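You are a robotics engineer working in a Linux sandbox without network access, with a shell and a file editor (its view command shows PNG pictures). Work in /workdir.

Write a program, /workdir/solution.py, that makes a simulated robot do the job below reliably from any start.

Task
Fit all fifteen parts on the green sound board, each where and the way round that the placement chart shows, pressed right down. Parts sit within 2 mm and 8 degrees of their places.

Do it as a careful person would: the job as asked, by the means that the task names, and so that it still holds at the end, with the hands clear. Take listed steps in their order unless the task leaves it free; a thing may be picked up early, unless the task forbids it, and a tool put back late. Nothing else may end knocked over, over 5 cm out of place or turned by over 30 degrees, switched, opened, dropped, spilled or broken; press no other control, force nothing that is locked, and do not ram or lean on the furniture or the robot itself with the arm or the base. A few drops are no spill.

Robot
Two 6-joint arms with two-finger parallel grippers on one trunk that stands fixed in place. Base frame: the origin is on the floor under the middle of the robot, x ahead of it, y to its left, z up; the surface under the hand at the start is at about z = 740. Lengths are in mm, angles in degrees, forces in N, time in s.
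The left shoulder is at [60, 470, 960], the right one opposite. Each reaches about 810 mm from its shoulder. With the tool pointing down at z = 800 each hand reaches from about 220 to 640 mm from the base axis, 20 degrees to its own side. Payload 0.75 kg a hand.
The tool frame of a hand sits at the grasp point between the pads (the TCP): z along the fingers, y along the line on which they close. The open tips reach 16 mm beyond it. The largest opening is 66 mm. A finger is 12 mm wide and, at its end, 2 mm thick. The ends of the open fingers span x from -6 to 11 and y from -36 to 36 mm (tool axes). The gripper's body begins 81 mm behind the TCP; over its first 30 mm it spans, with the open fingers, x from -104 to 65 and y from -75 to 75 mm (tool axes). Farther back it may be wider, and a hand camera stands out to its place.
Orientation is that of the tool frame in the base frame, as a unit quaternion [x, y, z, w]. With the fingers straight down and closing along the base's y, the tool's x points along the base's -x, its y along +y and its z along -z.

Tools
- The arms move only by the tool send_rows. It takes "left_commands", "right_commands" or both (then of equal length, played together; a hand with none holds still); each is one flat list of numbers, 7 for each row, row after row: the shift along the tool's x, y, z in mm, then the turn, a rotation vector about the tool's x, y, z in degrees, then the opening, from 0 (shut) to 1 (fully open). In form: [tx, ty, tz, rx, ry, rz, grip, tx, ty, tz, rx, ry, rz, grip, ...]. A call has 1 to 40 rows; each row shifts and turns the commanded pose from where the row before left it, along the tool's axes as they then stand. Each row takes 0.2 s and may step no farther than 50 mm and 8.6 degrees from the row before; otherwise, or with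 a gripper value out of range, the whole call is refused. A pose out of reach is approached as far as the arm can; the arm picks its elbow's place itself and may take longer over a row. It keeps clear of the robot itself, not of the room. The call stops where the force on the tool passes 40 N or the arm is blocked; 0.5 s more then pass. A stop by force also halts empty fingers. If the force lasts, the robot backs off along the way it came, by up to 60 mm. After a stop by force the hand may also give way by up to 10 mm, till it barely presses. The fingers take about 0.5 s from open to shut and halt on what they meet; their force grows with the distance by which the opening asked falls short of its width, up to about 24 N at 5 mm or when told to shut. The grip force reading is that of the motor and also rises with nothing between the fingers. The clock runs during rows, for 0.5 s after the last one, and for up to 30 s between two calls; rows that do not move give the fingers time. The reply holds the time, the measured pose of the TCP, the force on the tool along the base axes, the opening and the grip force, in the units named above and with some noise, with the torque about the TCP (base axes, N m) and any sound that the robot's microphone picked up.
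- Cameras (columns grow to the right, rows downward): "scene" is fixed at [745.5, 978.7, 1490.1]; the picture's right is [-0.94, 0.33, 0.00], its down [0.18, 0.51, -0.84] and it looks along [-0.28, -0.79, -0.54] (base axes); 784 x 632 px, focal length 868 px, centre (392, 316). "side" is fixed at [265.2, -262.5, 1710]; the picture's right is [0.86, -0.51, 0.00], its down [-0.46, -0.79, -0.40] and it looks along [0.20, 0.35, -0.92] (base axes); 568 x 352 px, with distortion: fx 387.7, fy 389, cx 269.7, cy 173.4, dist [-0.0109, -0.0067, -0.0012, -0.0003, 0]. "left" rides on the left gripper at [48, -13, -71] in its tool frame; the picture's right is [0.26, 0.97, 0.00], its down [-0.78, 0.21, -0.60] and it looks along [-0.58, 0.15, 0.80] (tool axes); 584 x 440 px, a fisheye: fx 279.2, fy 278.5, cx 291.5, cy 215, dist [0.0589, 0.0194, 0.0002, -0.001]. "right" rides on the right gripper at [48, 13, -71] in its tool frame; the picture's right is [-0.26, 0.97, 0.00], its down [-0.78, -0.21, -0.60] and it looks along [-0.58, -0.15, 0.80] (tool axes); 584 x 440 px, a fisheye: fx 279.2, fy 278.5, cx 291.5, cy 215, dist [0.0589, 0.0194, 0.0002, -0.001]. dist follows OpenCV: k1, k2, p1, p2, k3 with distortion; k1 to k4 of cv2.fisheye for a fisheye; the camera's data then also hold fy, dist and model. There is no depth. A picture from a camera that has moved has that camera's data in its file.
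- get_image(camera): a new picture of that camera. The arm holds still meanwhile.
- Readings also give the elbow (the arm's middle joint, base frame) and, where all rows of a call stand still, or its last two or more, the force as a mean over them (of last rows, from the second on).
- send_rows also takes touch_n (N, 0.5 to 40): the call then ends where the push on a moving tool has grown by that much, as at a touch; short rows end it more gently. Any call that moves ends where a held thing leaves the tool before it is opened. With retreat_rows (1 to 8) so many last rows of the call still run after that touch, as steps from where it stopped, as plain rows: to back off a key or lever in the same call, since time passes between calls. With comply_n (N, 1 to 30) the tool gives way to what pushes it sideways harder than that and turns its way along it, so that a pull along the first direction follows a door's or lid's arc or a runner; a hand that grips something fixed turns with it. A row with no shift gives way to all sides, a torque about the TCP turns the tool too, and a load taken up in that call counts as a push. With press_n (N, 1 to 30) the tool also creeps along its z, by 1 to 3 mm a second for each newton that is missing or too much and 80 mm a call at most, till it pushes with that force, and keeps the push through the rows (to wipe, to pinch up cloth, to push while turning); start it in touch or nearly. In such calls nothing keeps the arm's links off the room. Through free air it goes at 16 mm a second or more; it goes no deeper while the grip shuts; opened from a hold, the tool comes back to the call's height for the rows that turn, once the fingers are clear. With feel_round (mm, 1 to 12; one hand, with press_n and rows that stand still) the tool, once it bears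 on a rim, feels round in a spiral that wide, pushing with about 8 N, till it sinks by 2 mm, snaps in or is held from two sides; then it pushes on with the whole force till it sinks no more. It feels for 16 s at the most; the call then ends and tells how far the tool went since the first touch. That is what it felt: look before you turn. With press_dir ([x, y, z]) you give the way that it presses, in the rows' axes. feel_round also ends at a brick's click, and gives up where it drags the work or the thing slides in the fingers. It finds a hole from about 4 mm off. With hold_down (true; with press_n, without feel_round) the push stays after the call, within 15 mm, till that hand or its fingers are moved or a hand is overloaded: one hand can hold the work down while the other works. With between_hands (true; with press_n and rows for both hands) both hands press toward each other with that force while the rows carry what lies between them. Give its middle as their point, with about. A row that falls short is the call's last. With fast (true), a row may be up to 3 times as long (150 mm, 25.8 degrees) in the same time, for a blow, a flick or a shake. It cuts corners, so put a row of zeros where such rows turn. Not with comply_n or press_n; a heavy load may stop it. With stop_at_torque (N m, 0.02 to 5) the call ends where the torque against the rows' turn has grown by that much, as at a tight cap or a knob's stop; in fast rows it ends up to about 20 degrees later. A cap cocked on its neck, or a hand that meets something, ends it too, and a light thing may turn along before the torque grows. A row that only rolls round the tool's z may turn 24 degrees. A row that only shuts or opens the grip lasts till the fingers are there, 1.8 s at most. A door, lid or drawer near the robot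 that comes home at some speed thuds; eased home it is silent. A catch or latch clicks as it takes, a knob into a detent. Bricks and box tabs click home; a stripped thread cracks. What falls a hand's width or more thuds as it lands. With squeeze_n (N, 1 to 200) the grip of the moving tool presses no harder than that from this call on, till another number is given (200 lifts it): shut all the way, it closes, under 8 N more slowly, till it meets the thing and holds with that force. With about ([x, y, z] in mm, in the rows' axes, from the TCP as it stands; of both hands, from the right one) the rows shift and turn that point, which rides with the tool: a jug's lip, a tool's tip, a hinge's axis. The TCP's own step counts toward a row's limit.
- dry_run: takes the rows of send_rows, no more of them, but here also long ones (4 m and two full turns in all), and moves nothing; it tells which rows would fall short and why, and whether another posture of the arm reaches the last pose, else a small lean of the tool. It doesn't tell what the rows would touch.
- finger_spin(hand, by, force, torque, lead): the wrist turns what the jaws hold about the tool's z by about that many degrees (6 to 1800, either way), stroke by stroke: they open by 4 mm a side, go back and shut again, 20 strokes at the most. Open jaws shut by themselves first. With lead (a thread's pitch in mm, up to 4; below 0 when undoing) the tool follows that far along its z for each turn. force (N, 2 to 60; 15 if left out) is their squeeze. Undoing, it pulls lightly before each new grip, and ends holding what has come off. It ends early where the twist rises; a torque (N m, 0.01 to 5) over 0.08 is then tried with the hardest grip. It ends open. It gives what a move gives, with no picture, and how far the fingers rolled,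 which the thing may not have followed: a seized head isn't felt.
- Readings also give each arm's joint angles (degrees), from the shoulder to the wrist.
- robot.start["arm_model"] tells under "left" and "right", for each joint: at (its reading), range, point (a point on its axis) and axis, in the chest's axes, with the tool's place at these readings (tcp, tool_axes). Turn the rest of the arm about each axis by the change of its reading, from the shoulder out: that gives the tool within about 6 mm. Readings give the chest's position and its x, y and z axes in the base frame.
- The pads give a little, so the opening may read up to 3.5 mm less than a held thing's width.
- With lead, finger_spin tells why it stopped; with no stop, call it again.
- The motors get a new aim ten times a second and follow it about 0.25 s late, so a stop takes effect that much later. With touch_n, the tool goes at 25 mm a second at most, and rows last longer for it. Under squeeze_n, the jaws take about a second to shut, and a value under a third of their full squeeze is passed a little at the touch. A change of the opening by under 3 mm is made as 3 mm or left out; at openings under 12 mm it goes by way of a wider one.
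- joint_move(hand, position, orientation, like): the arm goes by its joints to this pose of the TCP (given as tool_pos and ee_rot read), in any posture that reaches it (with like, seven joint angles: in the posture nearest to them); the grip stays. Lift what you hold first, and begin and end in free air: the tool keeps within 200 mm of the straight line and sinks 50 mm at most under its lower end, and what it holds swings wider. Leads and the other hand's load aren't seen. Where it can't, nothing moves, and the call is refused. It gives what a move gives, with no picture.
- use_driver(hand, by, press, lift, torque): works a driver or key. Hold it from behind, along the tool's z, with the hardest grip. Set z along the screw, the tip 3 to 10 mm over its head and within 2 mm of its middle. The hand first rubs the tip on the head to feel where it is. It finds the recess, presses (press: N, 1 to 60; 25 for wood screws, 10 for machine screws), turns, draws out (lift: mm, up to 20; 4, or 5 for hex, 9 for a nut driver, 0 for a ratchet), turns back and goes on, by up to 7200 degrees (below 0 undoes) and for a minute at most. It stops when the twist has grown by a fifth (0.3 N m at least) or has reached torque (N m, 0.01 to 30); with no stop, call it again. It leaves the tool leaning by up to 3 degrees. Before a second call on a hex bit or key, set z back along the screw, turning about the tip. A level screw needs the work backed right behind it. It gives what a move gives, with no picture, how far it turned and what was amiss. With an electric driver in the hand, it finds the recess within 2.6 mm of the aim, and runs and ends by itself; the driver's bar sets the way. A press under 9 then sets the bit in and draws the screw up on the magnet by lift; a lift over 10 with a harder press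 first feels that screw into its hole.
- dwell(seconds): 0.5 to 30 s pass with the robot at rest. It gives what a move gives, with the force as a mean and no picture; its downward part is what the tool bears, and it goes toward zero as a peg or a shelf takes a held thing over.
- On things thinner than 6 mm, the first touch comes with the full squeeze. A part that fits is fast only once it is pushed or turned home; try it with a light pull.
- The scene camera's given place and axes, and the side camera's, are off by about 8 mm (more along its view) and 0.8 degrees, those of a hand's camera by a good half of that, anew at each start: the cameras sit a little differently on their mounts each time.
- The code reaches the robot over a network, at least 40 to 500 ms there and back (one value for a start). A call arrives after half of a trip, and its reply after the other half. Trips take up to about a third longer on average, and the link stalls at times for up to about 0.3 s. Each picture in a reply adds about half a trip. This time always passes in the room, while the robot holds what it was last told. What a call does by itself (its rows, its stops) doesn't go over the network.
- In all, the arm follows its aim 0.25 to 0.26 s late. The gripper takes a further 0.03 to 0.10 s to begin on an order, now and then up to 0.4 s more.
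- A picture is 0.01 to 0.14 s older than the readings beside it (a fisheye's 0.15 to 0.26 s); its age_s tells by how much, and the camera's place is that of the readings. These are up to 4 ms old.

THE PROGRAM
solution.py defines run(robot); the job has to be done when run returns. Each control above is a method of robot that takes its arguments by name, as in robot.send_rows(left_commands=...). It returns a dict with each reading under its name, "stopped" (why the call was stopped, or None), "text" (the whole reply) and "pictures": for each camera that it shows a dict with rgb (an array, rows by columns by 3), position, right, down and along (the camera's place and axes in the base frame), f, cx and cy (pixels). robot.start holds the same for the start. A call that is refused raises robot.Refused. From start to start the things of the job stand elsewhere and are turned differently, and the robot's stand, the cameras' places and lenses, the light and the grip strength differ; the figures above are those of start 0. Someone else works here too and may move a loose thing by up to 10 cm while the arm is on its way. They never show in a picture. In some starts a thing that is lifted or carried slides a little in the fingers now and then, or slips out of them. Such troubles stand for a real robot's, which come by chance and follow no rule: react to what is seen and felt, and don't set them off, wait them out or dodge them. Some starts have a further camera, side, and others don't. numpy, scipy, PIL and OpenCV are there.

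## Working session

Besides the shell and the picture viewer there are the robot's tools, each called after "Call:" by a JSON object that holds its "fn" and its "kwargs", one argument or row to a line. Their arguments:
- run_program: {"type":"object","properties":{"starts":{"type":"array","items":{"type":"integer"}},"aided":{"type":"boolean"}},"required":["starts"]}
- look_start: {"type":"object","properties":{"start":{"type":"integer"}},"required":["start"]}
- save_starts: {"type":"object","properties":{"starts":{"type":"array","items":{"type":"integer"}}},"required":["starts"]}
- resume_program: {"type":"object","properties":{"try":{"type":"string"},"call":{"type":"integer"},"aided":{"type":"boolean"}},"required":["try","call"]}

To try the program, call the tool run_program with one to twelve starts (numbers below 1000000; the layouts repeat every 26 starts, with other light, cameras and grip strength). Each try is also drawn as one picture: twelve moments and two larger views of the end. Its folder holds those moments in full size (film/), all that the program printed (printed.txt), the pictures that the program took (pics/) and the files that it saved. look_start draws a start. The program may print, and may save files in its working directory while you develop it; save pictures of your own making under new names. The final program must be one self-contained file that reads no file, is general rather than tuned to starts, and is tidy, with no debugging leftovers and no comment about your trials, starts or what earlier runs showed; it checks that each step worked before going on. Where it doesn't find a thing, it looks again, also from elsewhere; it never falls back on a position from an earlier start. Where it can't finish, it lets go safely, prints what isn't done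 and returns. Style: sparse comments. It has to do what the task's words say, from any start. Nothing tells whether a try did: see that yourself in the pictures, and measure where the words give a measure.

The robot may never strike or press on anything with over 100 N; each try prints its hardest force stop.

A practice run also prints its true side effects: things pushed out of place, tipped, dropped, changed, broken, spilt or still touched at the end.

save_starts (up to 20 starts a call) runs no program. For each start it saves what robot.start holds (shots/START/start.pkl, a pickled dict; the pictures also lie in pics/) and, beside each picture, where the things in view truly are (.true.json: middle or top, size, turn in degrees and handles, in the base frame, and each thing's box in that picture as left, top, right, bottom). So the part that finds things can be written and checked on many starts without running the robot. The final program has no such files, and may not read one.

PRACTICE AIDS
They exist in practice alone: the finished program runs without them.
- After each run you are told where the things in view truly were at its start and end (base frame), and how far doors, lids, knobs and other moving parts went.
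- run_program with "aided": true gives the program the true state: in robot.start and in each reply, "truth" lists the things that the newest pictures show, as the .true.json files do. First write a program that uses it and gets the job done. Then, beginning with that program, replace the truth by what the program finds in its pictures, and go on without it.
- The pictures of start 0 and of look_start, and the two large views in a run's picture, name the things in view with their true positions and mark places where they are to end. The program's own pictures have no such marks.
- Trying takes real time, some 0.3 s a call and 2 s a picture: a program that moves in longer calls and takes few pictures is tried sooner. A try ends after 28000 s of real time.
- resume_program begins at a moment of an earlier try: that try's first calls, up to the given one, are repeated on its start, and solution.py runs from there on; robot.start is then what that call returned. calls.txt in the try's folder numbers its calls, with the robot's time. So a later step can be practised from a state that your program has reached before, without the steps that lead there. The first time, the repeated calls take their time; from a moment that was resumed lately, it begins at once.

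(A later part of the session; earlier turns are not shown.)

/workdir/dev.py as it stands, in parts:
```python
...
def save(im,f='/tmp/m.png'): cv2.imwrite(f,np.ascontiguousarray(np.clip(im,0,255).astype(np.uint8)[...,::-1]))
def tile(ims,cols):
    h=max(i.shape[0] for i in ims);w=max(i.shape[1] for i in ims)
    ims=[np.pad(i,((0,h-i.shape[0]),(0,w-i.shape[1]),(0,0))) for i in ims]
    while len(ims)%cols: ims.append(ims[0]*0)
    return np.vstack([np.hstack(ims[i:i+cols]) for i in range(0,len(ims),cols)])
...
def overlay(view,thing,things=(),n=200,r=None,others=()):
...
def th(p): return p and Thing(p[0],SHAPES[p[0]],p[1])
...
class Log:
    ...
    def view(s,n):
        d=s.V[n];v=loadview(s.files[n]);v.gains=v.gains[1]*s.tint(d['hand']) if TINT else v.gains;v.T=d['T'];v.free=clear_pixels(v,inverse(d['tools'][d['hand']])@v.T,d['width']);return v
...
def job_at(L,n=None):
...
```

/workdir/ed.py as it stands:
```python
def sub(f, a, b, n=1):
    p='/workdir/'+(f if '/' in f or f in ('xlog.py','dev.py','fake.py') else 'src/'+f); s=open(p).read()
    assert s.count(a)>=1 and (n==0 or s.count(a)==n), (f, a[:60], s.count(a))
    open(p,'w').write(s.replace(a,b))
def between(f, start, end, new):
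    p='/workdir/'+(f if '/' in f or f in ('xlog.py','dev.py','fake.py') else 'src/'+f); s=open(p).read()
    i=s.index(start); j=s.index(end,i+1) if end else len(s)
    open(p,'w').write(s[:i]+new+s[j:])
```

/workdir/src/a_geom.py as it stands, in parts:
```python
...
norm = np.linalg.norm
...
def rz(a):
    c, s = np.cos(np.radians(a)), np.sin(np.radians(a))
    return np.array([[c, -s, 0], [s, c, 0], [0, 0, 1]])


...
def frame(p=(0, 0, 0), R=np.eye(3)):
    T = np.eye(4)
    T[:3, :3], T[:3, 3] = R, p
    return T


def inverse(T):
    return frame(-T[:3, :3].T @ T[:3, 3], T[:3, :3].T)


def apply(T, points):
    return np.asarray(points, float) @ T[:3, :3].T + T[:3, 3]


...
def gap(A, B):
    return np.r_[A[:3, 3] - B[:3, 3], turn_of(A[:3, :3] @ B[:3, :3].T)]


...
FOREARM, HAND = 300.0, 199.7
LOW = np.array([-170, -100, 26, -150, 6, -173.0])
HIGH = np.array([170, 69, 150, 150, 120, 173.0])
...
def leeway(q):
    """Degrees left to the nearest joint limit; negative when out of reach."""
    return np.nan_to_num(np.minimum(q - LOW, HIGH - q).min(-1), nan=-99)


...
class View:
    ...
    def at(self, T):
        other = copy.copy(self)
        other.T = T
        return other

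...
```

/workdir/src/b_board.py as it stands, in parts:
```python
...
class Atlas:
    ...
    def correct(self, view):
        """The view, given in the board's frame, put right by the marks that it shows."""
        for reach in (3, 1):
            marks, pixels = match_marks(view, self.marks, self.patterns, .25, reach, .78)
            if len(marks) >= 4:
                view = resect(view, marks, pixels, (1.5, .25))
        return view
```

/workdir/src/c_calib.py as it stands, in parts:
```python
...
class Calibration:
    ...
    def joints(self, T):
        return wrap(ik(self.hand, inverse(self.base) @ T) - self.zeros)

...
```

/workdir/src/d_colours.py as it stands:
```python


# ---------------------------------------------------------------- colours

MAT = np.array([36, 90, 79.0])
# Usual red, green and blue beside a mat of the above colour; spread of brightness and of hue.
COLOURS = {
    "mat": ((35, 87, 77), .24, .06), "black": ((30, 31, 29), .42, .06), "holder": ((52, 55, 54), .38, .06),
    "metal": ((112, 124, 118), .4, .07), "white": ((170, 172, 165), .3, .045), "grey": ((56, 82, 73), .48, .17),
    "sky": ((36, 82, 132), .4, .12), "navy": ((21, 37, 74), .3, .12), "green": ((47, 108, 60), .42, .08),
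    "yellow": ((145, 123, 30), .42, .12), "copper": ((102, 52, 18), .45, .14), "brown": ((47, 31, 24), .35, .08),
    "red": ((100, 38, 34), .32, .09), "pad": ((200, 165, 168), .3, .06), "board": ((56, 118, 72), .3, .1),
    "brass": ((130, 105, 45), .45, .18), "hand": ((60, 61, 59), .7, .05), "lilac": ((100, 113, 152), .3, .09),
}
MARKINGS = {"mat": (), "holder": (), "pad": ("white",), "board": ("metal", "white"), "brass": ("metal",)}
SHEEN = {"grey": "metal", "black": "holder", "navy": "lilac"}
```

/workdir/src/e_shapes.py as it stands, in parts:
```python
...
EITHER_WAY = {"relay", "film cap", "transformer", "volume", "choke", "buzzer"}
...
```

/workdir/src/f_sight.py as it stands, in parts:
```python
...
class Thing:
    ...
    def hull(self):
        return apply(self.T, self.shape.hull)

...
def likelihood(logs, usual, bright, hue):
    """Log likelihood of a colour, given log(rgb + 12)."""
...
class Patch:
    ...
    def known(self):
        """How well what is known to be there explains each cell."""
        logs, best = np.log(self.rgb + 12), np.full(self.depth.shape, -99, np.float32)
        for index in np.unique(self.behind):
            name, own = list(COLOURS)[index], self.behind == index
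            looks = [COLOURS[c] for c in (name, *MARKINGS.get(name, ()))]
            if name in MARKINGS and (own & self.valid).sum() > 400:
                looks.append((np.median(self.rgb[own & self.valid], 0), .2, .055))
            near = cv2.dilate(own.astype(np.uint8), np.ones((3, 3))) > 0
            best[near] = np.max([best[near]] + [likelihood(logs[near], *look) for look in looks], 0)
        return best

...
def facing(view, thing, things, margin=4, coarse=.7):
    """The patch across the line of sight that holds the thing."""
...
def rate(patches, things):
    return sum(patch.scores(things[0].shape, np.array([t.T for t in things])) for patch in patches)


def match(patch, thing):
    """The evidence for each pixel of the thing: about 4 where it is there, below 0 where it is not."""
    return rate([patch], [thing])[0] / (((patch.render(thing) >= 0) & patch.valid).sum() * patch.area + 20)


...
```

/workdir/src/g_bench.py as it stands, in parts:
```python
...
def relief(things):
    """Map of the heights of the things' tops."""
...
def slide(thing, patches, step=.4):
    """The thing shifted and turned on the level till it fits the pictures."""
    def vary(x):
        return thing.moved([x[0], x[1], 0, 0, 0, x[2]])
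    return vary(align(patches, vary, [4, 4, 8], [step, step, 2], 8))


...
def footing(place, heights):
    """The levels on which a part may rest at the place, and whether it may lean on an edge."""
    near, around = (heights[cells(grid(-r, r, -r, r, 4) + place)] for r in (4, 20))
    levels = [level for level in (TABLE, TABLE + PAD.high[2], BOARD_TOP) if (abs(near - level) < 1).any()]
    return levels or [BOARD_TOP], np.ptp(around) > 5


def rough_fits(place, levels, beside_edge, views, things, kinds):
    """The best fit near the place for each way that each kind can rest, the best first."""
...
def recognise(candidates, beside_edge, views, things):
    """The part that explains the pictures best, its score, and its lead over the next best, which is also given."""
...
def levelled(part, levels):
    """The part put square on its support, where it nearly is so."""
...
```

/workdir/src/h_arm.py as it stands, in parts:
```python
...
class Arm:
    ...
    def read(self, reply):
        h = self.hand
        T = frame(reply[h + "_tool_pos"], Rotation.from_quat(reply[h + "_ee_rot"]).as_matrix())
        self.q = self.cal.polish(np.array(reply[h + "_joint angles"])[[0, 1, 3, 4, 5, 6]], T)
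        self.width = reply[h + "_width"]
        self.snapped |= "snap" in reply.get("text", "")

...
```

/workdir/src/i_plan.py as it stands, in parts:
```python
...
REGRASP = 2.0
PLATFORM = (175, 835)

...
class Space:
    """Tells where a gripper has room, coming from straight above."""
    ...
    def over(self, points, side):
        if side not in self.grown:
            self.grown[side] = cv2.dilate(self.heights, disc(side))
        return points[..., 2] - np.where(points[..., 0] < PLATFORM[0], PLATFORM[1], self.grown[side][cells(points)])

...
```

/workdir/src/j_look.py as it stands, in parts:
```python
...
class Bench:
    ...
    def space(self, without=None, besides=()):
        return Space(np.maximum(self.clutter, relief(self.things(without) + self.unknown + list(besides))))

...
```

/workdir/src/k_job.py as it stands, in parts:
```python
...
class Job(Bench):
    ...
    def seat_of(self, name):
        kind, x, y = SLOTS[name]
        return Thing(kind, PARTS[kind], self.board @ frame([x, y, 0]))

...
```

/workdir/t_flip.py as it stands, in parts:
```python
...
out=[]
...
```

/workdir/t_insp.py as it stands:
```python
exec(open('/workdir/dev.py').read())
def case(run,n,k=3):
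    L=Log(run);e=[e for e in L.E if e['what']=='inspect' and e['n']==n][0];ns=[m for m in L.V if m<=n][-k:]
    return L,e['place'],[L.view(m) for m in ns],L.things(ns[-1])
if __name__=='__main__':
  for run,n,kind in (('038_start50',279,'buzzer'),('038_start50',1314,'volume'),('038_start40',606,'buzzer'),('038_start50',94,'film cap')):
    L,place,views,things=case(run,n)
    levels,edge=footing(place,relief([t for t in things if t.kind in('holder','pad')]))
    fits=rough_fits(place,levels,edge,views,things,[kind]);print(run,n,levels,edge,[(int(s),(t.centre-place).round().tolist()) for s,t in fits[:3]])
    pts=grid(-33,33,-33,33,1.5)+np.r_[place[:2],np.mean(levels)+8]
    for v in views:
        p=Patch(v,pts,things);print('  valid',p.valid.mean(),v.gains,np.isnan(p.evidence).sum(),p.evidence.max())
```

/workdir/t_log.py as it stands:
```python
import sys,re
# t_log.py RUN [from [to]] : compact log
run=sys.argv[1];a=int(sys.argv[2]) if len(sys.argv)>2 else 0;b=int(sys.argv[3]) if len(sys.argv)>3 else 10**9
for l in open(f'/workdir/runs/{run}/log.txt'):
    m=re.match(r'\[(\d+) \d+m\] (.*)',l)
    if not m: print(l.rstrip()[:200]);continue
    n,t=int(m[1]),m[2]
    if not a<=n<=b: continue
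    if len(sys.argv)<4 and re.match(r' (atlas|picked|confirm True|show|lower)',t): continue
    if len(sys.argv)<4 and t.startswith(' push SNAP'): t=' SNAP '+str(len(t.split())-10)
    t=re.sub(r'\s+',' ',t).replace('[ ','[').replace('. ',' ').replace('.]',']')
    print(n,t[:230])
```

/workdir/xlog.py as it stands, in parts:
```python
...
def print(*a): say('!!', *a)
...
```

View /tmp/m.png

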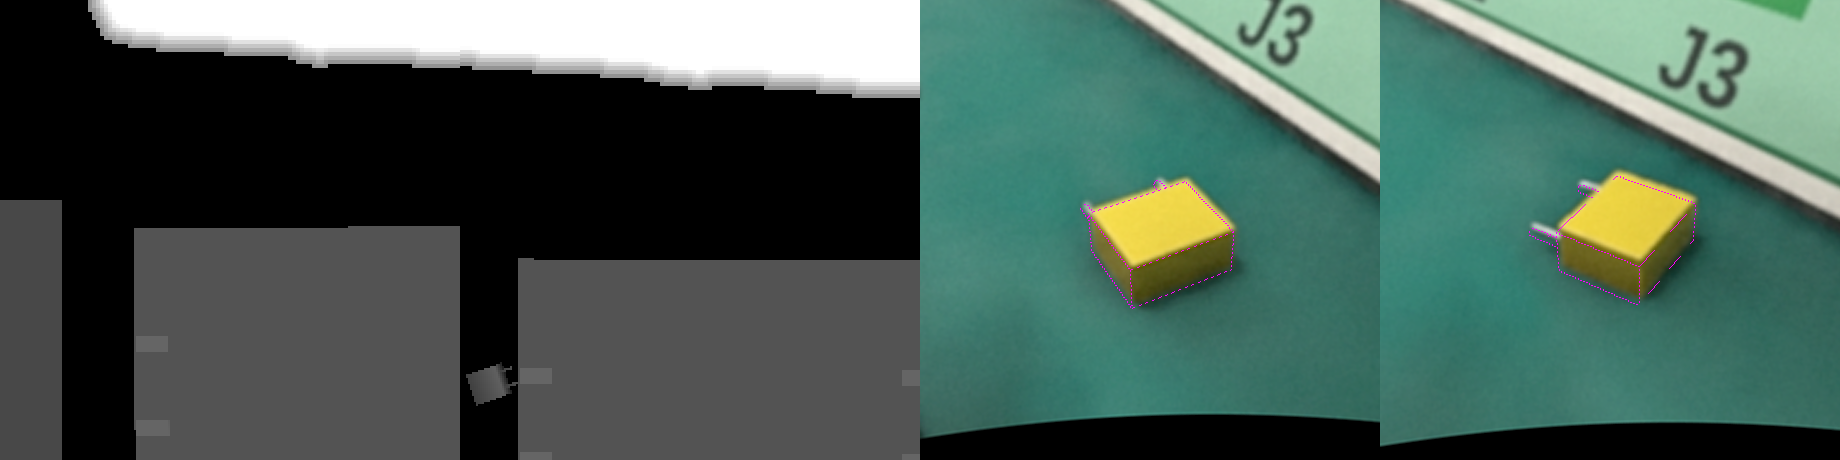

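```bash
cd /workdir && export OMP_NUM_THREADS=1 && cat > /tmp/t.py <<'EOF'
exec(open('/workdir/dev.py').read())
import re
for f in sorted(glob.glob('runs/038_*/log.txt')):
  run=f.split('/')[1];L=None
  for l in open(f):
    m=re.match(r'\[(\d+).*cannot be fitted',l)
    if not m: continue
    n=int(m[1]);L=L or Log(run);j=job_at(L,n);st=[e for e in L.E if e['what']=='step' and e['n']<=n][-1];h=[e for e in L.E if e['what']=='hold' and e['n']<=n][-1]
    part=min(j.loose,key=lambda p:norm(p.centre-th(st['part']).centre));j.loose.remove(part)
    a=j.arms[st['hand']=='right'];held=th(h['after']);seat=j.seat_of(st['name']);sp=j.space();out=[]
    for S in [seat.T]+[seat.T@frame(R=rz(180))]*(seat.kind in EITHER_WAY):
        T=frame(2*Z)@S@inverse(held.T);w=np.ptp(held.hull[:,1]);q=a.cal.joints(T);P=apply(T,Space.POINTS+(w+3.5)*Space.SPREAD);r=sp.over(P,1)-Space.BENEATH;m=r.argmin()
        out.append((round(a.cal.leeway(q),1),'lean',round(np.degrees(np.arccos(-T[2,2]))),'room',round(r.min(),1),Space.POINTS[m].round().tolist(),'h',round(P[m,2]-754),q.round().tolist()))
    d=gap(inverse(inverse(st['grasp']))@held.T,np.eye(4))
    print(run[-2:],n,st['name'],'dev',d.round().tolist(),*max(out,key=lambda o:o[0]))
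EOF
python /tmp/t.py; python t_log.py 038_start26 960 1000 | cut -c1-150
```

```text
26 324 BZ1 dev [0.0, -1.0, 0.0, -1.0, -1.0, -20.0] -3.8 lean 39 room 2.6 [-4.0, 2.0, 16.0] h 4 [50.0, 60.0, 57.0, -7.0, 23.0, -177.0]
26 991 C3 dev [-0.0, -2.0, 1.0, 1.0, 1.0, -26.0] -99.0 lean 44 room 0.8 [-19.0, 19.0, -20.0] h 23 [nan, nan, nan, nan, nan, nan]
26 2844 J2 dev [3.0, -0.0, 6.0, -0.0, -40.0, 1.0] -3.1 lean 5 room 1.8 [8.0, -2.0, 16.0] h 3 [50.0, 72.0, 23.0, -7.0, 80.0, 46.0]
27 730 BZ1 dev [-0.0, 0.0, -1.0, 0.0, 0.0, 10.0] 15.0 lean 45 room -6.6 [-6.0, -10.0, -3.0] h 16 [51.0, 54.0, 72.0, -54.0, 62.0, -66.0]
33 976 J1 dev [-1.0, 2.0, 1.0, 2.0, 2.0, 180.0] -99.0 lean 37 room 1.8 [-4.0, 2.0, 16.0] h 3 [nan, nan, nan, nan, nan, nan]
40 1572 J3 dev [-0.0, 9.0, 8.0, -0.0, -126.0, 126.0] -99.0 lean 142 room -191.3 [45.0, 30.0, -200.0] h -186 [nan, nan, nan, nan, nan, nan]
41 316 T1 dev [-2.0, 0.0, 5.0, 2.0, 2.0, 0.0] 9.0 lean 47 room -2.2 [-4.0, -2.0, 16.0] h -1 [52.0, 60.0, 62.0, -62.0, 41.0, -88.0]
48 993 J1 dev [0.0, -1.0, 1.0, -3.0, 0.0, 180.0] -99.0 lean 38 room 1.7 [-4.0, 2.0, 16.0] h 3 [nan, nan, nan, nan, nan, nan]
50 323 J1 dev [0.0, -1.0, 1.0, -1.0, -1.0, 0.0] 18.8 lean 46 room -3.0 [-116.0, 24.0, -105.0] h 5 [33.0, 50.0, 81.0, 65.0, 43.0, 72.0]
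961  push SNAP -0.7 -0.6 0.4 0.8 2.9 3.4 3.4 3.7 5.0 7.0 F 7.5 xy [0.3 0.9] q2 54
963 C3 FIT right cost 0.3 lean 45 open 20 at [71 -285 -7] tilt 90 roll 89 yaw -127
966  confirm True [-0 1.1 0 0 0 0.1] 1.9
982  lower [0.9 -0.7 0.9]
984  picked width 11.5 13.1 off [-0.6 0.9 0.5 0.5 -0.7 -0.7]
991  show [-2 0.2 -2.7 -17 -0 19.2]
991 !! the small cap cannot be fitted as it is held: laying it aside
991 !! there is no place to rest the small cap
```

```bash
cd /workdir && export OMP_NUM_THREADS=1 && cat > /tmp/e.py <<'EOF'
exec(open('/workdir/ed.py').read())
sub('d_colours.py','''MARKINGS = {"mat": (), "holder": (), "pad": ("white",), "board": ("metal", "white"), "brass": ("metal",)}''',
'''# Other colours that a surface may show, and how unlikely they are.
MARKINGS = {"mat": {}, "holder": {}, "pad": {"white": 0}, "board": {"metal": 2, "white": 2.5}, "brass": {"metal": 0}}''')
sub('f_sight.py','''            looks = [COLOURS[c] for c in (name, *MARKINGS.get(name, ()))]
''','''            looks = [(COLOURS[c], rare) for c, rare in {name: 0, **MARKINGS.get(name, {})}.items()]
''')
sub('f_sight.py',"looks.append((np.median(self.rgb[own & self.valid], 0), .2, .055))","looks.append(((np.median(self.rgb[own & self.valid], 0), .2, .055), 0))")
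sub('f_sight.py',"[likelihood(logs[near], *look) for look in looks]","[likelihood(logs[near], *look) - rare for look, rare in looks]")
sub('a_geom.py',"LOW = np.array([-170,","LOW = np.array([-18,")
sub('i_plan.py',"PLATFORM = (175, 835)","PLATFORM = (185, 858)")
EOF
python /tmp/e.py; cat > /tmp/t.py <<'EOF'
__name__='x';exec(open('/workdir/t_insp.py').read())
ims=[]
for run,n,kind in (('038_start50',279,'buzzer'),('038_start50',1314,'volume'),('038_start40',606,'buzzer'),('038_start50',1458,'buzzer'),('038_start40',1081,'small cap'),('038_start40',1553,'terminal'),('038_start30',1200,'voice module')):
    L,place,views,things=case(run,n)
    levels,edge=footing(place,relief([t for t in things if t.kind in('holder','pad')]))
    fits=rough_fits(place,levels,edge,views,things,[kind])
    if abs(fits[0][1].centre-place)[:2].max()>10: fits=rough_fits(fits[0][1].centre,levels,edge,views,things,[kind])
    print(run,n,[(int(s),(t.centre-place).round().tolist()) for s,t in fits[:2]],end=' ')
    part,sc,lead,rival=recognise([t for s,t in fits[:5] if s>=fits[0][0]-.3*abs(fits[0][0])],edge,views,things)
    patches=[facing(v,part,things,5) for v in views];part=slide(levelled(part,levels),patches)
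    print(int(sc),int(lead),(part.T[:3,3]-L.board[:3,3]).round(1),part.T[2,2].round(2),[round(float(match(p,part)),1) for p in patches])
    ims+=[overlay(v,part,n=200,r=26) for v in views]
save(tile(ims,6))
for s in (27,41,47,48):
    L=Log(f'038_start{s}');j=job_at(L);n=[e['n'] for e in L.E if e['what']=='stands'][-1];vs=[L.view(m) for m in [m for m in L.V if m<=n][-4:]]
    vs=[v.at(j.board@j.atlas.correct(v.at(inverse(j.board)@v.T)).T) for v in vs];out=[]
    for name,seat in j.seated.items():
        if seat.kind in EITHER_WAY: continue
        P=[facing(v,seat,j.things(seat),8) for v in vs];out.append((name,[int(np.diff(rate([p],[seat.at(seat.T@frame(R=rz(180))),seat]))[0]) for p in P]))
    print(s,out)
EOF
python /tmp/t.py
```

```text
038_start50 279 [(8010, [0.0, 3.0, 0.0]), (5021, [0.0, 2.0, 7.0])] 10963 120 [ -4.1 -33.4   3.1] 0.99 [1.7, 3.0, 2.4]
038_start50 1314 [(921, [7.0, 3.0, 0.0]), (687, [7.0, 2.0, -1.0])] 6787 2585 [-33.1 -63.5   7. ] -0.05 [1.9, 1.2, 0.6]
038_start40 606 [(5967, [0.0, 0.0, 0.0]), (1581, [2.0, -2.0, 7.0])] 7369 9 [ -3.1 -34.7   0. ] 1.0 [1.6, 1.1, 1.6]
038_start50 1458 [(5207, [0.0, 0.0, -3.0]), (2489, [3.0, -2.0, 3.0])] 7518 22 [ -3.8 -33.7   3.2] 0.98 [1.4, 2.0, 2.4]
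038_start40 1081 [(15754, [-0.0, 4.0, -0.0]), (15669, [-0.0, 4.0, -0.0])] 18249 3198 [-12.2   5.5   7.5] -0.0 [3.7, 4.7, 2.7]
038_start40 1553 [(10988, [0.0, 5.0, -4.0]), (10768, [4.0, 2.0, -4.0])] 10390 624 [-201.   13.   -6.] -0.0 [1.3, 1.7, 1.3]
038_start30 1200 [(4924, [-4.0, -2.0, 4.0]), (-4558, [-4.0, 4.0, 7.0])] 9257 9257 [  67.  -217.3   -2. ] 1.0 [0.4, 2.8, -1.2]
27 [('C1', [586, 664, 274, 1589]), ('U1', [164, -105, -72, 108]), ('C2', [2050, 1574, 827, 1309]), ('U2', [3664, 1016, 52, 3160]), ('C3', [1097, 409, 362, 376]), ('C4', [1749, 1640, -12, 539]), ('J2', [-2, 0, -458, 375]), ('J1', [-16, -78, -100, 161]), ('J3', [85, 0, -564, 424])]
41 [('C3', [1440, 407, 3143, -48]), ('C4', [1525, 1068, 1791, 1561]), ('C1', [609, 868, 9901, 324]), ('U1', [456, -244, 3034, 770]), ('C2', [2036, 1164, 6081, 743]), ('U2', [4431, 1420, 669, 3247]), ('J2', [19, -491, 130, 246]), ('J1', [51, -155, 532, 221]), ('J3', [43, -495, 75, 217])]
47 [('J1', [59, 115, 276, 435]), ('C1', [791, 270, 258, 9480]), ('U1', [648, 0, 372, 3244]), ('C2', [1884, 852, 795, 6605]), ('U2', [3173, -55, 2006, 149]), ('C3', [1318, 92, -10, 3404]), ('C4', [1565, 610, 1070, 1932]), ('J2', [37, -593, 251, 162]), ('J3', [124, -506, 261, 117])]
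48 [('C1', [317, 741, 9503, 414]), ('U1', [0, 881, 2712, 248]), ('C2', [1292, 472, 2551, 1462]), ('C3', [584, 172, 3155, 1517]), ('C4', [238, 655, 1664, 2651]), ('J2', [-626, 318, 206, 0]), ('J1', [-938, -32, -334, 0]), ('J3', [-614, 328, 60, -1]), ('U2', [390, 3036, 600, 2333])]
```

View /tmp/m.png

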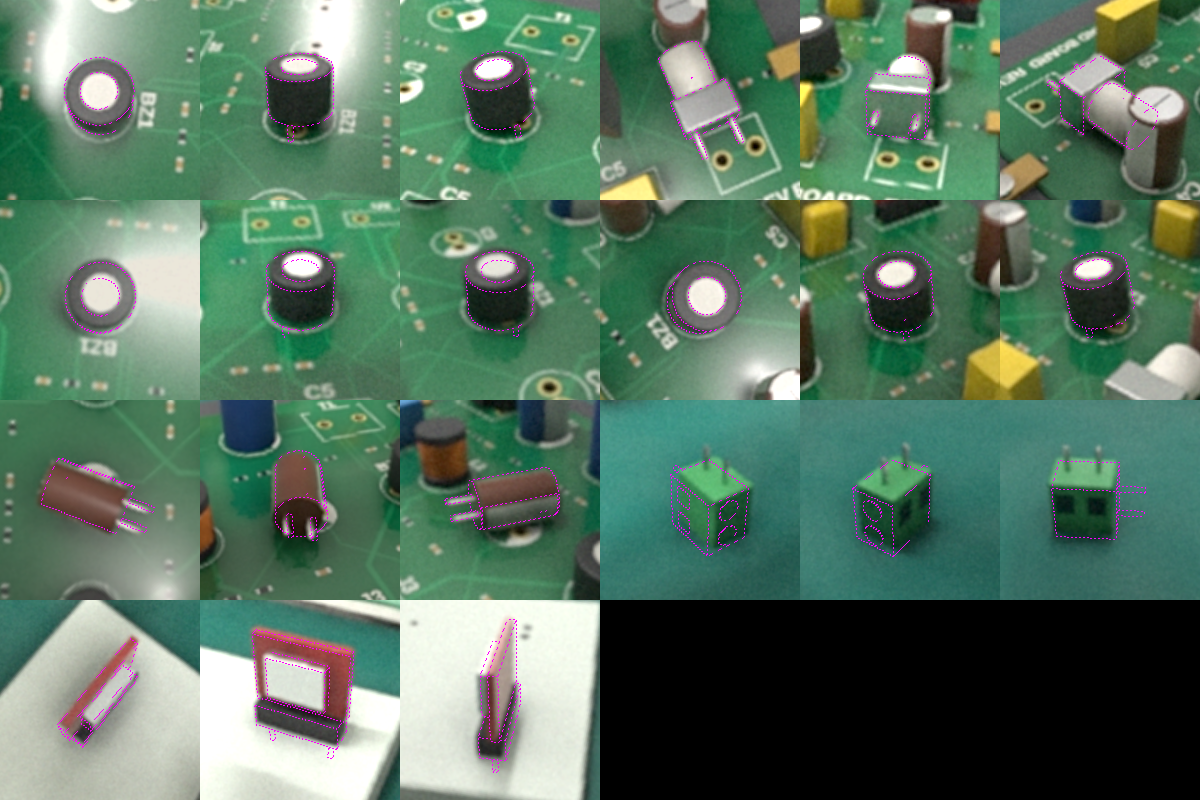

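```bash
cd /workdir && ls && wc -l src/*.py && cat ed.py && cat build.py
```

```text
boot.pkl
build.py
cal.pkl
calx.pkl
dev.py
ed.py
fake.py
holds.pkl
mkx.py
mont.py
old
pics
runs
shots
show_truth.py
solution.py
src
start0
stored.py
t_aside.py
t_at.py
t_boot.py
t_buz.py
t_cal.py
t_cal2.py
t_col.py
t_conf.py
t_dbg.py
t_dims.py
t_end.py
t_fake.py
t_far.py
t_flip.py
t_held.py
t_hold.py
t_hold2.py
t_id.py
t_insp.py
t_j3.py
t_log.py
t_mv.py
t_ov.py
t_pad.py
t_plan.py
t_push.py
t_push2.py
t_roll.py
t_roll0.py
t_show.py
t_side.py
t_slots.py
t_surv.py
t_v.py
t_voice.py
tex.npy
x1.py
x10.py
x11.py
x12.py
x2.py
x3.py
x4.py
x5.py
x6.py
x7.py
x8.py
x9.py
xlog.py
  228 src/a_geom.py
  146 src/b_board.py
   56 src/c_calib.py
   17 src/d_colours.py
  117 src/e_shapes.py
  182 src/f_sight.py
  280 src/g_bench.py
  174 src/h_arm.py
  225 src/i_plan.py
  215 src/j_look.py
  351 src/k_job.py
 1991 total
def sub(f, a, b, n=1):
    p='/workdir/'+(f if '/' in f or f in ('xlog.py','dev.py','fake.py') else 'src/'+f); s=open(p).read()
    assert s.count(a)>=1 and (n==0 or s.count(a)==n), (f, a[:60], s.count(a))
    open(p,'w').write(s.replace(a,b))
def between(f, start, end, new):
    p='/workdir/'+(f if '/' in f or f in ('xlog.py','dev.py','fake.py') else 'src/'+f); s=open(p).read()
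    i=s.index(start); j=s.index(end,i+1) if end else len(s)
    open(p,'w').write(s[:i]+new+s[j:])
import sys,glob,pickle,base64
# build.py            -> clean solution.py
# build.py "dict(..)" [try call] [extra.py] -> with the logging wrapper (and a restored state)
s=''.join(open(f).read() for f in sorted(glob.glob('/workdir/src/[a-y]_*.py')))
a=sys.argv[1:];extra=[x for x in a if x.endswith('.py')];a=[x for x in a if x not in extra]
if a:
    s+=open('/workdir/xlog.py').read()+f'CFG.update({a[0]})\n'
    if len(a)>1:
        import zlib
        L=pickle.load(open(f'/workdir/runs/{a[1]}/log.pkl','rb'));S=dict(L['states'][int(a[2])],marks=None)
        s+=f"import zlib,base64\nCFG['restore']=zlib.decompress(base64.b64decode({base64.b64encode(zlib.compress(pickle.dumps((S,(L['marks'][0],[p.round() for p in L['marks'][1]])))))!r}))\n"
s+=''.join(open(f).read() for f in extra)
open('/workdir/solution.py','w').write(s)
```

```bash
cd /workdir && cat src/k_job.py
```

```text
# ---------------------------------------------------------------- the job

# Tall parts and the far row first, so that the hands reach over low ones.
ORDER = ["C1", "T1", "U1", "C2", "U2", "L1", "K1", "C3", "BZ1", "C4", "J2", "J1", "J3", "C5", "VR1"]
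AIMS = 1.3 * np.array([0 * X, X, -X, 0 * X, Y, -Y, 0 * X, X + Y, -X - Y, 0 * X, X - Y, Y - X])
FINE_TWISTS, WIDE_TWISTS = (1.2, -1.2, 2.4, -2.4), (2, 4, -2, -4, -6, -8, -10, 6, 8, 10)


class Job(Bench):
    def __init__(self, robot):
        super().__init__(robot)
        self.order, self.moves, self.fresh = list(ORDER), collections.Counter(), None
        self.failed, self.pulls, self.urgency, self.staged = collections.defaultdict(list), [], {}, None

    def seat_of(self, name):
        kind, x, y = SLOTS[name]
        return Thing(kind, PARTS[kind], self.board @ frame([x, y, 0]))

    def plan(self, name, part, besides=()):
        seat, others = self.seat_of(name), [other for other in self.loose if other is not part]
        stuck = sum(norm(place - part.centre) < 15 for place in self.pulls) > 2
        if stuck or Space(relief(others)).over(seat.hull, 1).min() < -PIN - 1:
            return None
        return Route(self.arms, self.space(part, besides), part, seat.T, self.failed[name]).first_step()

    def regret(self, part):
        """How much harder the part is to fit once all the others are there."""
        name = next(name for name in ORDER[::-1] if SLOTS[name][0] == part.kind)
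        now, later = (self.plan(name, part, [self.seat_of(other) for other in others if other != name])
                      for others in ([], SLOTS))
        return 7 if not now else min(later.cost - now.cost, 6) if later else 6

    def rank(self):
        """Put first the parts that the others would shut in, and what shuts parts in now."""
        regrets = {part: self.regret(part) for part in self.loose}
        shut_in = [part.centre for part, regret in regrets.items() if regret == 7]
        self.urgency = {part: 9 if any(norm(place - part.centre) < 70 for place in shut_in) else max(int(regret / .8), 0)
                        for part, regret in regrets.items()}
        self.order.sort(key=lambda name: -max([0] + [u for part, u in self.urgency.items() if part.kind == SLOTS[name][0]]))

    def choose(self):
        for name in self.order:
            if name not in self.seated and self.moves[name] < 14:
                steps = [(self.plan(name, part), part) for part in self.loose if part.kind == SLOTS[name][0]]
                steps = [(step, part) for step, part in steps if step]
                if steps:
                    return name, *min(steps, key=lambda s: s[0].cost - 2 * self.urgency.get(s[1], 0))
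        return None

    def shot(self, arm, viewer):
        """A picture by the viewer's camera, and the things round it, in the frame of the arm's tool."""
        view, back = viewer.look(), inverse(arm.pose)
        view = view.at(back @ view.T)
        view.slack, view.drift = (.02, view.drift) if viewer is arm else (.3, 1.5 * back[:3, :3])
        return view, [Thing("hand", gripper(arm.width + 1), np.eye(4))] + [t.at(back @ t.T) for t in self.things()]

    def confirm(self, part, step):
        """Look at the part from over its grasp; whether it lies as thought."""
        arm, fresh, self.fresh = step.arm, self.fresh, None
        view = self.look_from(arm, arm.cal.joints(shifted(part.T @ step.grasp, HOVER * Z)))
        view.slack = .1
        found, quality = relocated(part, view, self.things(part))
        near = norm(found.centre - part.centre) < (2.5 if part.kind in ROUND else 5)
        if near and quality > 1.2 or part is fresh:
            part.T = found.T if near else part.T
            return True
        self.loose.remove(part)
        self.unknown.append(Thing("unknown", LUMP, frame(part.centre)))
        self.fresh = self.inspect(found.centre if quality > 1.2 else part.centre, [part.kind])
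        self.unknown.pop()
        if not self.fresh:
            raise Setback(f"the {part.kind} is no longer where it was")
        return False

    def pick(self, part, step):
        """Take the part and lift it; gives the pose of the tool at the grip."""
        arm, goal = step.arm, part.T @ step.grasp
        arm.opening = step.opening
        arm.straight(shifted(goal, 12 * Z))
        if arm.lower(TIP, apply(goal, TIP)) > 2.5:
            raise Setback(f"the fingers did not get down round the {part.kind}")
        arm.grip(0)
        origin = arm.pose
        held, width = squeezed(part.at(inverse(origin) @ part.T), arm.width)
        if not -5 < arm.width - width < 6 or arm.width < 3:
            arm.grip(step.opening)
            raise Setback(f"the fingers missed the {part.kind}")
        arm.held = held
        if part.T[2, 2] > .9 and part.T[2, 3] > TABLE + 10 and not self.unplug(arm, part, origin):
            arm.straight(origin)
            self.let_go(arm, step.opening)
            raise Setback(f"the {part.kind} is stuck")
        self.loose.remove(part)
        arm.straight(shifted(origin, HOVER * Z))
        return origin

    def unplug(self, arm, part, origin):
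        """Pull gently at a part that stands in a pad or in the board; whether it came out."""
        self.pulls.append(part.centre)
        arm.straight(shifted(origin, 18 * Z))
        view, lift = arm.look(), arm.pose @ inverse(origin)
        under = min(self.fixtures, key=lambda thing: norm(thing.centre - part.centre))
        patch = Patch(view, under.centre + grid(-140, 140, -140, 140, 2), [])
        stays, follows = rate([patch], [under, under.at(lift @ under.T)])
        return (arm.pose - origin)[2, 3] > 9 and (under.kind != "pad" or follows < stays + .04 * abs(stays))

    def let_go(self, arm, opening):
        arm.held = None
        arm.grip(opening)
        arm.straight(shifted(arm.pose, HOVER * Z))

    def stage(self, eye, point):
        """A shift of both that leaves bare mat behind the point as seen from the eye; not the same twice running."""
        behind = eye + (point - eye) * (TABLE - eye[2]) / (point - eye)[2] + grid(-36, 36, -52, 52, 4)
        taken, last = self.space().heights > TABLE + 1, self.staged
        self.staged = min(grid(-20, 60, -80, 80, 20).reshape(-1, 3), key=lambda shift: taken[cells(behind + shift)].mean()
                          + norm(shift) / 4000 + .03 * (shift == last).all())
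        return self.staged

    def show(self, arm):
        """Measure how the part sits in the fingers with the other hand's camera."""
        other, s = self.other(arm), SIDE[arm.hand]
        pose = frame([350, -40 * s, 900], leaning(90 * s, 70, True))
        facing_it = frame([337, 31 * s, 914], leaning(-80 * s, 60, True))
        shift = self.stage(apply(facing_it, other.cal.mount[:3, 3]), apply(pose, TIP))
        q = arm.cal.joints(shifted(pose, shift))
        rolls = np.array([-100, 0, 100]) + np.clip(arm.q[5], -60, 60)
        rolls = rolls[np.argsort(abs(rolls - arm.q[5]))[:2]]
        self.travel(arm, np.r_[q[:5], rolls[1]])
        shots = [self.shot(arm, arm)]
        if arm.width < 3:
            raise Setback(f"the {arm.held.kind} slipped out")
        other.opening = WIDEST
        self.travel(other, other.cal.joints(shifted(facing_it, shift)), False)
        shots.append(self.shot(arm, other))
        arm.follow([np.r_[q[:5], rolls[0]]], rest=4)
        shots.append(self.shot(arm, other))
        self.travel(other, other.REST, False)
        arm.held = fit_held(squeezed(arm.held, arm.width)[0], shots)

    def set_down(self, arm, goal, opening):
        """Rest the held part at this pose."""
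        held, tool = arm.held, goal @ inverse(arm.held.T)
        tool[2, 3] += max(-self.space().room(tool[None], opening, 1)[0] - .8, 0)
        self.travel(arm, arm.cal.joints(shifted(tool, HOVER * Z)))
        arm.straight(shifted(tool, 12 * Z))
        if arm.lower(held.centre, apply(tool, held.centre)) > 7:
            raise Setback(f"something is in the way of the {held.kind}")
        self.loose.append(held.at(shifted(goal, (apply(arm.pose, held.centre) - held.at(goal).centre) * [1, 1, 0])))
        self.let_go(arm, opening)

    def lay_aside(self, arm, name, origin):
        """Rest the held part on the mat, if possible so that it can be taken better."""
        self.rise(arm)
        held = arm.held
        part = held.at(frame(R=lying(held.kind, round(heading(held.T[1, :3])) + 90)))
        route = Route(self.arms, self.space(), part, self.seat_of(name).T)
        step = route.spots and route.from_hand(arm, (origin @ held.T)[:3, :3])
        if not step or np.isinf(step.cost):
            raise Setback(f"there is no place to rest the {held.kind}")
        self.set_down(arm, step.goal, step.release)

    def approach(self, arm, seat):
        """Bring the pins close over their holes; the way round that is used and the opening to let go."""
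        seats = np.array([seat.T] + [seat.T @ frame(R=rz(180))] * (seat.kind in EITHER_WAY))
        tools, widths = seats @ inverse(arm.held.T), np.full(len(seats), np.ptp(arm.held.hull[:, 1]))
        costs, openings = self.space().costs([arm], frame(2 * Z) @ tools, widths, True, 1.2)
        k = costs[0].argmin()
        if np.isinf(costs[0, k]):
            raise Setback(f"the {seat.kind} cannot be fitted as it is held")
        self.travel(arm, arm.cal.joints(shifted(tools[k], HOVER * Z)))
        arm.straight(shifted(tools[k], (PIN + 9) * Z), rest=4)
        return seat.at(seats[k]), openings[k]

    def insert(self, arm, name):
        """Push the held part into its holes till it snaps in."""
        depth = 0
        for number, aim in enumerate(AIMS):
            if number % 3 == 0 or depth > 2.5:
                self.show(arm)
            seat, opening = self.approach(arm, self.seat_of(name))
            view = arm.look()
            truly = self.board @ self.atlas.correct(view.at(inverse(self.board) @ view.T)).T
            place = apply(view.T @ inverse(truly), seat.T[:3, 3]) - .7 * arm.pose[:3, 2] * [1, 1, 0]
            depth = self.try_holes(arm, place + aim)
            if arm.snapped or depth > 4.5:
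                self.let_go(arm, opening)
                if arm.snapped or self.press_home(seat):
                    self.seated[name] = seat
                return
            arm.straight(shifted(arm.pose, 36 * Z))
        raise Setback(f"the pins of {name} did not find their holes")

    def try_holes(self, arm, place):
        """Set the pins on the place and push, twisting to and fro where they stick; how deep they got."""
        pins, arm.snapped = apply(arm.held.T, -PIN * Z), False
        if arm.lower(pins, place + Z) > 3:
            return 0
        push = Push(arm, pins, place)
        push.sink(1.5)
        entered = min(push.depth + .5, .3)
        push.sink(8.5)
        for number, twist in enumerate(WIDE_TWISTS if arm.held.kind in ROUND else FINE_TWISTS):
            if push.depth > 3 or number == 4 and push.depth < entered:
                break
            push.force = 8.5
            if push.bear(twist):
                push.sink(10.5)
        middle = push.twist if push.depth > 3 else 0
        for twist in (0, *FINE_TWISTS):
            if entered < push.depth < PIN + 2:
                push.bear(middle + twist)
                push.sink(14)
        push.ease()
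        return push.depth

    def press_home(self, seat):
        """Press with the shut fingers on a part that stands in its holes but has not snapped; whether it did now."""
        part = self.inspect(seat.centre, [seat.kind])
        if not part:
            raise Setback(f"the {seat.kind} did not stay in its holes")
        if not same_pose(part, seat) or part.T[2, 2] < .98 or norm(part.T[:3, 3] - seat.T[:3, 3]) > 5.5:
            return False
        top = apply(seat.T, Z * seat.shape.high[2])
        poses = np.array([frame(top + 2 * Z - R @ TIP, R) for R in STANCES])
        costs = self.space(part).costs(self.arms, poses, np.zeros(len(poses)), True)[0] + 2 * poses[:, 2, 2]
        a, k = np.unravel_index(costs.argmin(), costs.shape)
        if np.isinf(costs[a, k]):
            return False
        arm = self.arms[a]
        arm.opening, arm.snapped = 0, False
        self.travel(arm, arm.cal.joints(shifted(poses[k], HOVER * Z)))
        arm.straight(shifted(poses[k], 14 * Z))
        arm.lower(TIP, top + 4 * Z)
        push = Push(arm, TIP, top)
        push.sink(17, 3)
        push.ease()
        if arm.snapped:
            self.loose.remove(part)
        arm.straight(shifted(arm.pose, HOVER * Z))
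        return arm.snapped

    def stands(self, name, views):
        """Whether the views show the part down on its place."""
        seat = self.seated[name]
        views, holes = nearest(views, seat.centre, 12)[:3], apply(inverse(self.board) @ seat.T, pin_places(seat.kind))
        bare = [match_marks(view.at(inverse(self.board) @ view.T), holes, [hole_pattern(.15)] * 2, .15, .8, .7)[0]
                for view in views]
        patches = [facing(view, seat, self.things(seat), 8) for view in views]
        part = climb(lambda x: seat.moved([0, 0, abs(x[0]), 0, 0, 0]), patches, [3], 3)
        rise = align(patches, lambda x: part.moved([0, 0, x[0], 0, 0, 0]), [2], [.4])[0]
        return sum(map(len, bare)) < 3 and part.T[2, 3] + rise - BOARD_TOP < 2.7

    def check_board(self):
        """Look the board over and strike off the parts that are gone or stand proud; whether all was well."""
        views, middle = [], self.board[:3, 3]
        for _ in range(4):
            view = self.look_at(middle, 170, lambda sights: novelty(sights, views, middle) if views
                                else -5 * abs(sights[:, 2] + .7))
            views.append(view.at(self.board @ self.atlas.correct(view.at(inverse(self.board) @ view.T)).T))
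            views[-1].slack = .2
        amiss = [name for name in self.seated if not self.stands(name, views)]
        for name in amiss:
            seat = self.seated.pop(name)
            part = self.inspect(seat.centre, [seat.kind])
            if part and same_pose(part, seat) and norm(gap(part.T, seat.T)[:3] * [1, 1, 3]) < 4:
                self.seated[name] = seat
                self.loose.remove(part)
        return all(name in self.seated for name in amiss)

    def carry_out(self, name, step, part):
        arm = step.arm
        self.moves[name] += 1
        if not self.confirm(part, step):
            return
        self.failed[name].append(part.T @ step.grasp)
        origin = self.pick(part, step)
        try:
            if step.last:
                self.insert(arm, name)
            else:
                self.set_down(arm, step.goal, step.release)
            self.failed[name].clear()
        except Setback as setback:
            if not arm.held or arm.width < 3:
                raise
            print(f"{setback}: laying it aside")
            self.lay_aside(arm, name, origin)

    def rise(self, arm):
        lack = 35 - self.space().over(body_points(arm, arm.q), 3).min()
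        if lack > 0:
            arm.straight(shifted(arm.pose, min(lack, HOVER) * Z))

    def recover(self):
        """Empty the hands and take them off the things."""
        for arm in self.arms:
            try:
                if arm.held and arm.width >= 3:
                    height = self.space().over(body_points(arm, arm.q), 1).min()
                    arm.straight(shifted(arm.pose, -max(height - 2, 0) * Z))
                    arm.grip(arm.width + 8)
                arm.held = None
                self.rise(arm)
            except Setback as setback:
                print(setback)
                arm.held = None

    def work(self):
        self.find_board()
        while self.missing() and self.surveys < 2:
            self.survey()
        self.rank()
        stale, idle, checks = False, 0, 0
        for _ in range(150):
            try:
                if stale:
                    self.survey()
                choice, stale = self.choose(), False
                if choice:
                    self.carry_out(*choice)
                    idle = 0
                elif len(self.seated) < len(SLOTS) and idle < 2:
                    stale, idle = True, idle + 1
                elif checks == 3 or self.check_board():
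                    return
                else:
                    idle, checks = 0, checks + 1
            except Setback as setback:
                print(setback)
                self.recover()
                stale = True


def run(robot):
    job = Job(robot)
    try:
        job.work()
    except (Setback, robot.Refused) as trouble:
        print(trouble)
    job.recover()
    for arm in job.arms:
        try:
            arm.opening = WIDEST
            job.travel(arm, arm.REST, False)
        except Setback as setback:
            print(setback)
    left = [f"{name} ({kind})" for name, (kind, _, _) in SLOTS.items() if name not in job.seated]
    print("Not fitted: " + ", ".join(left) if left else "All fifteen parts are fitted.")
```

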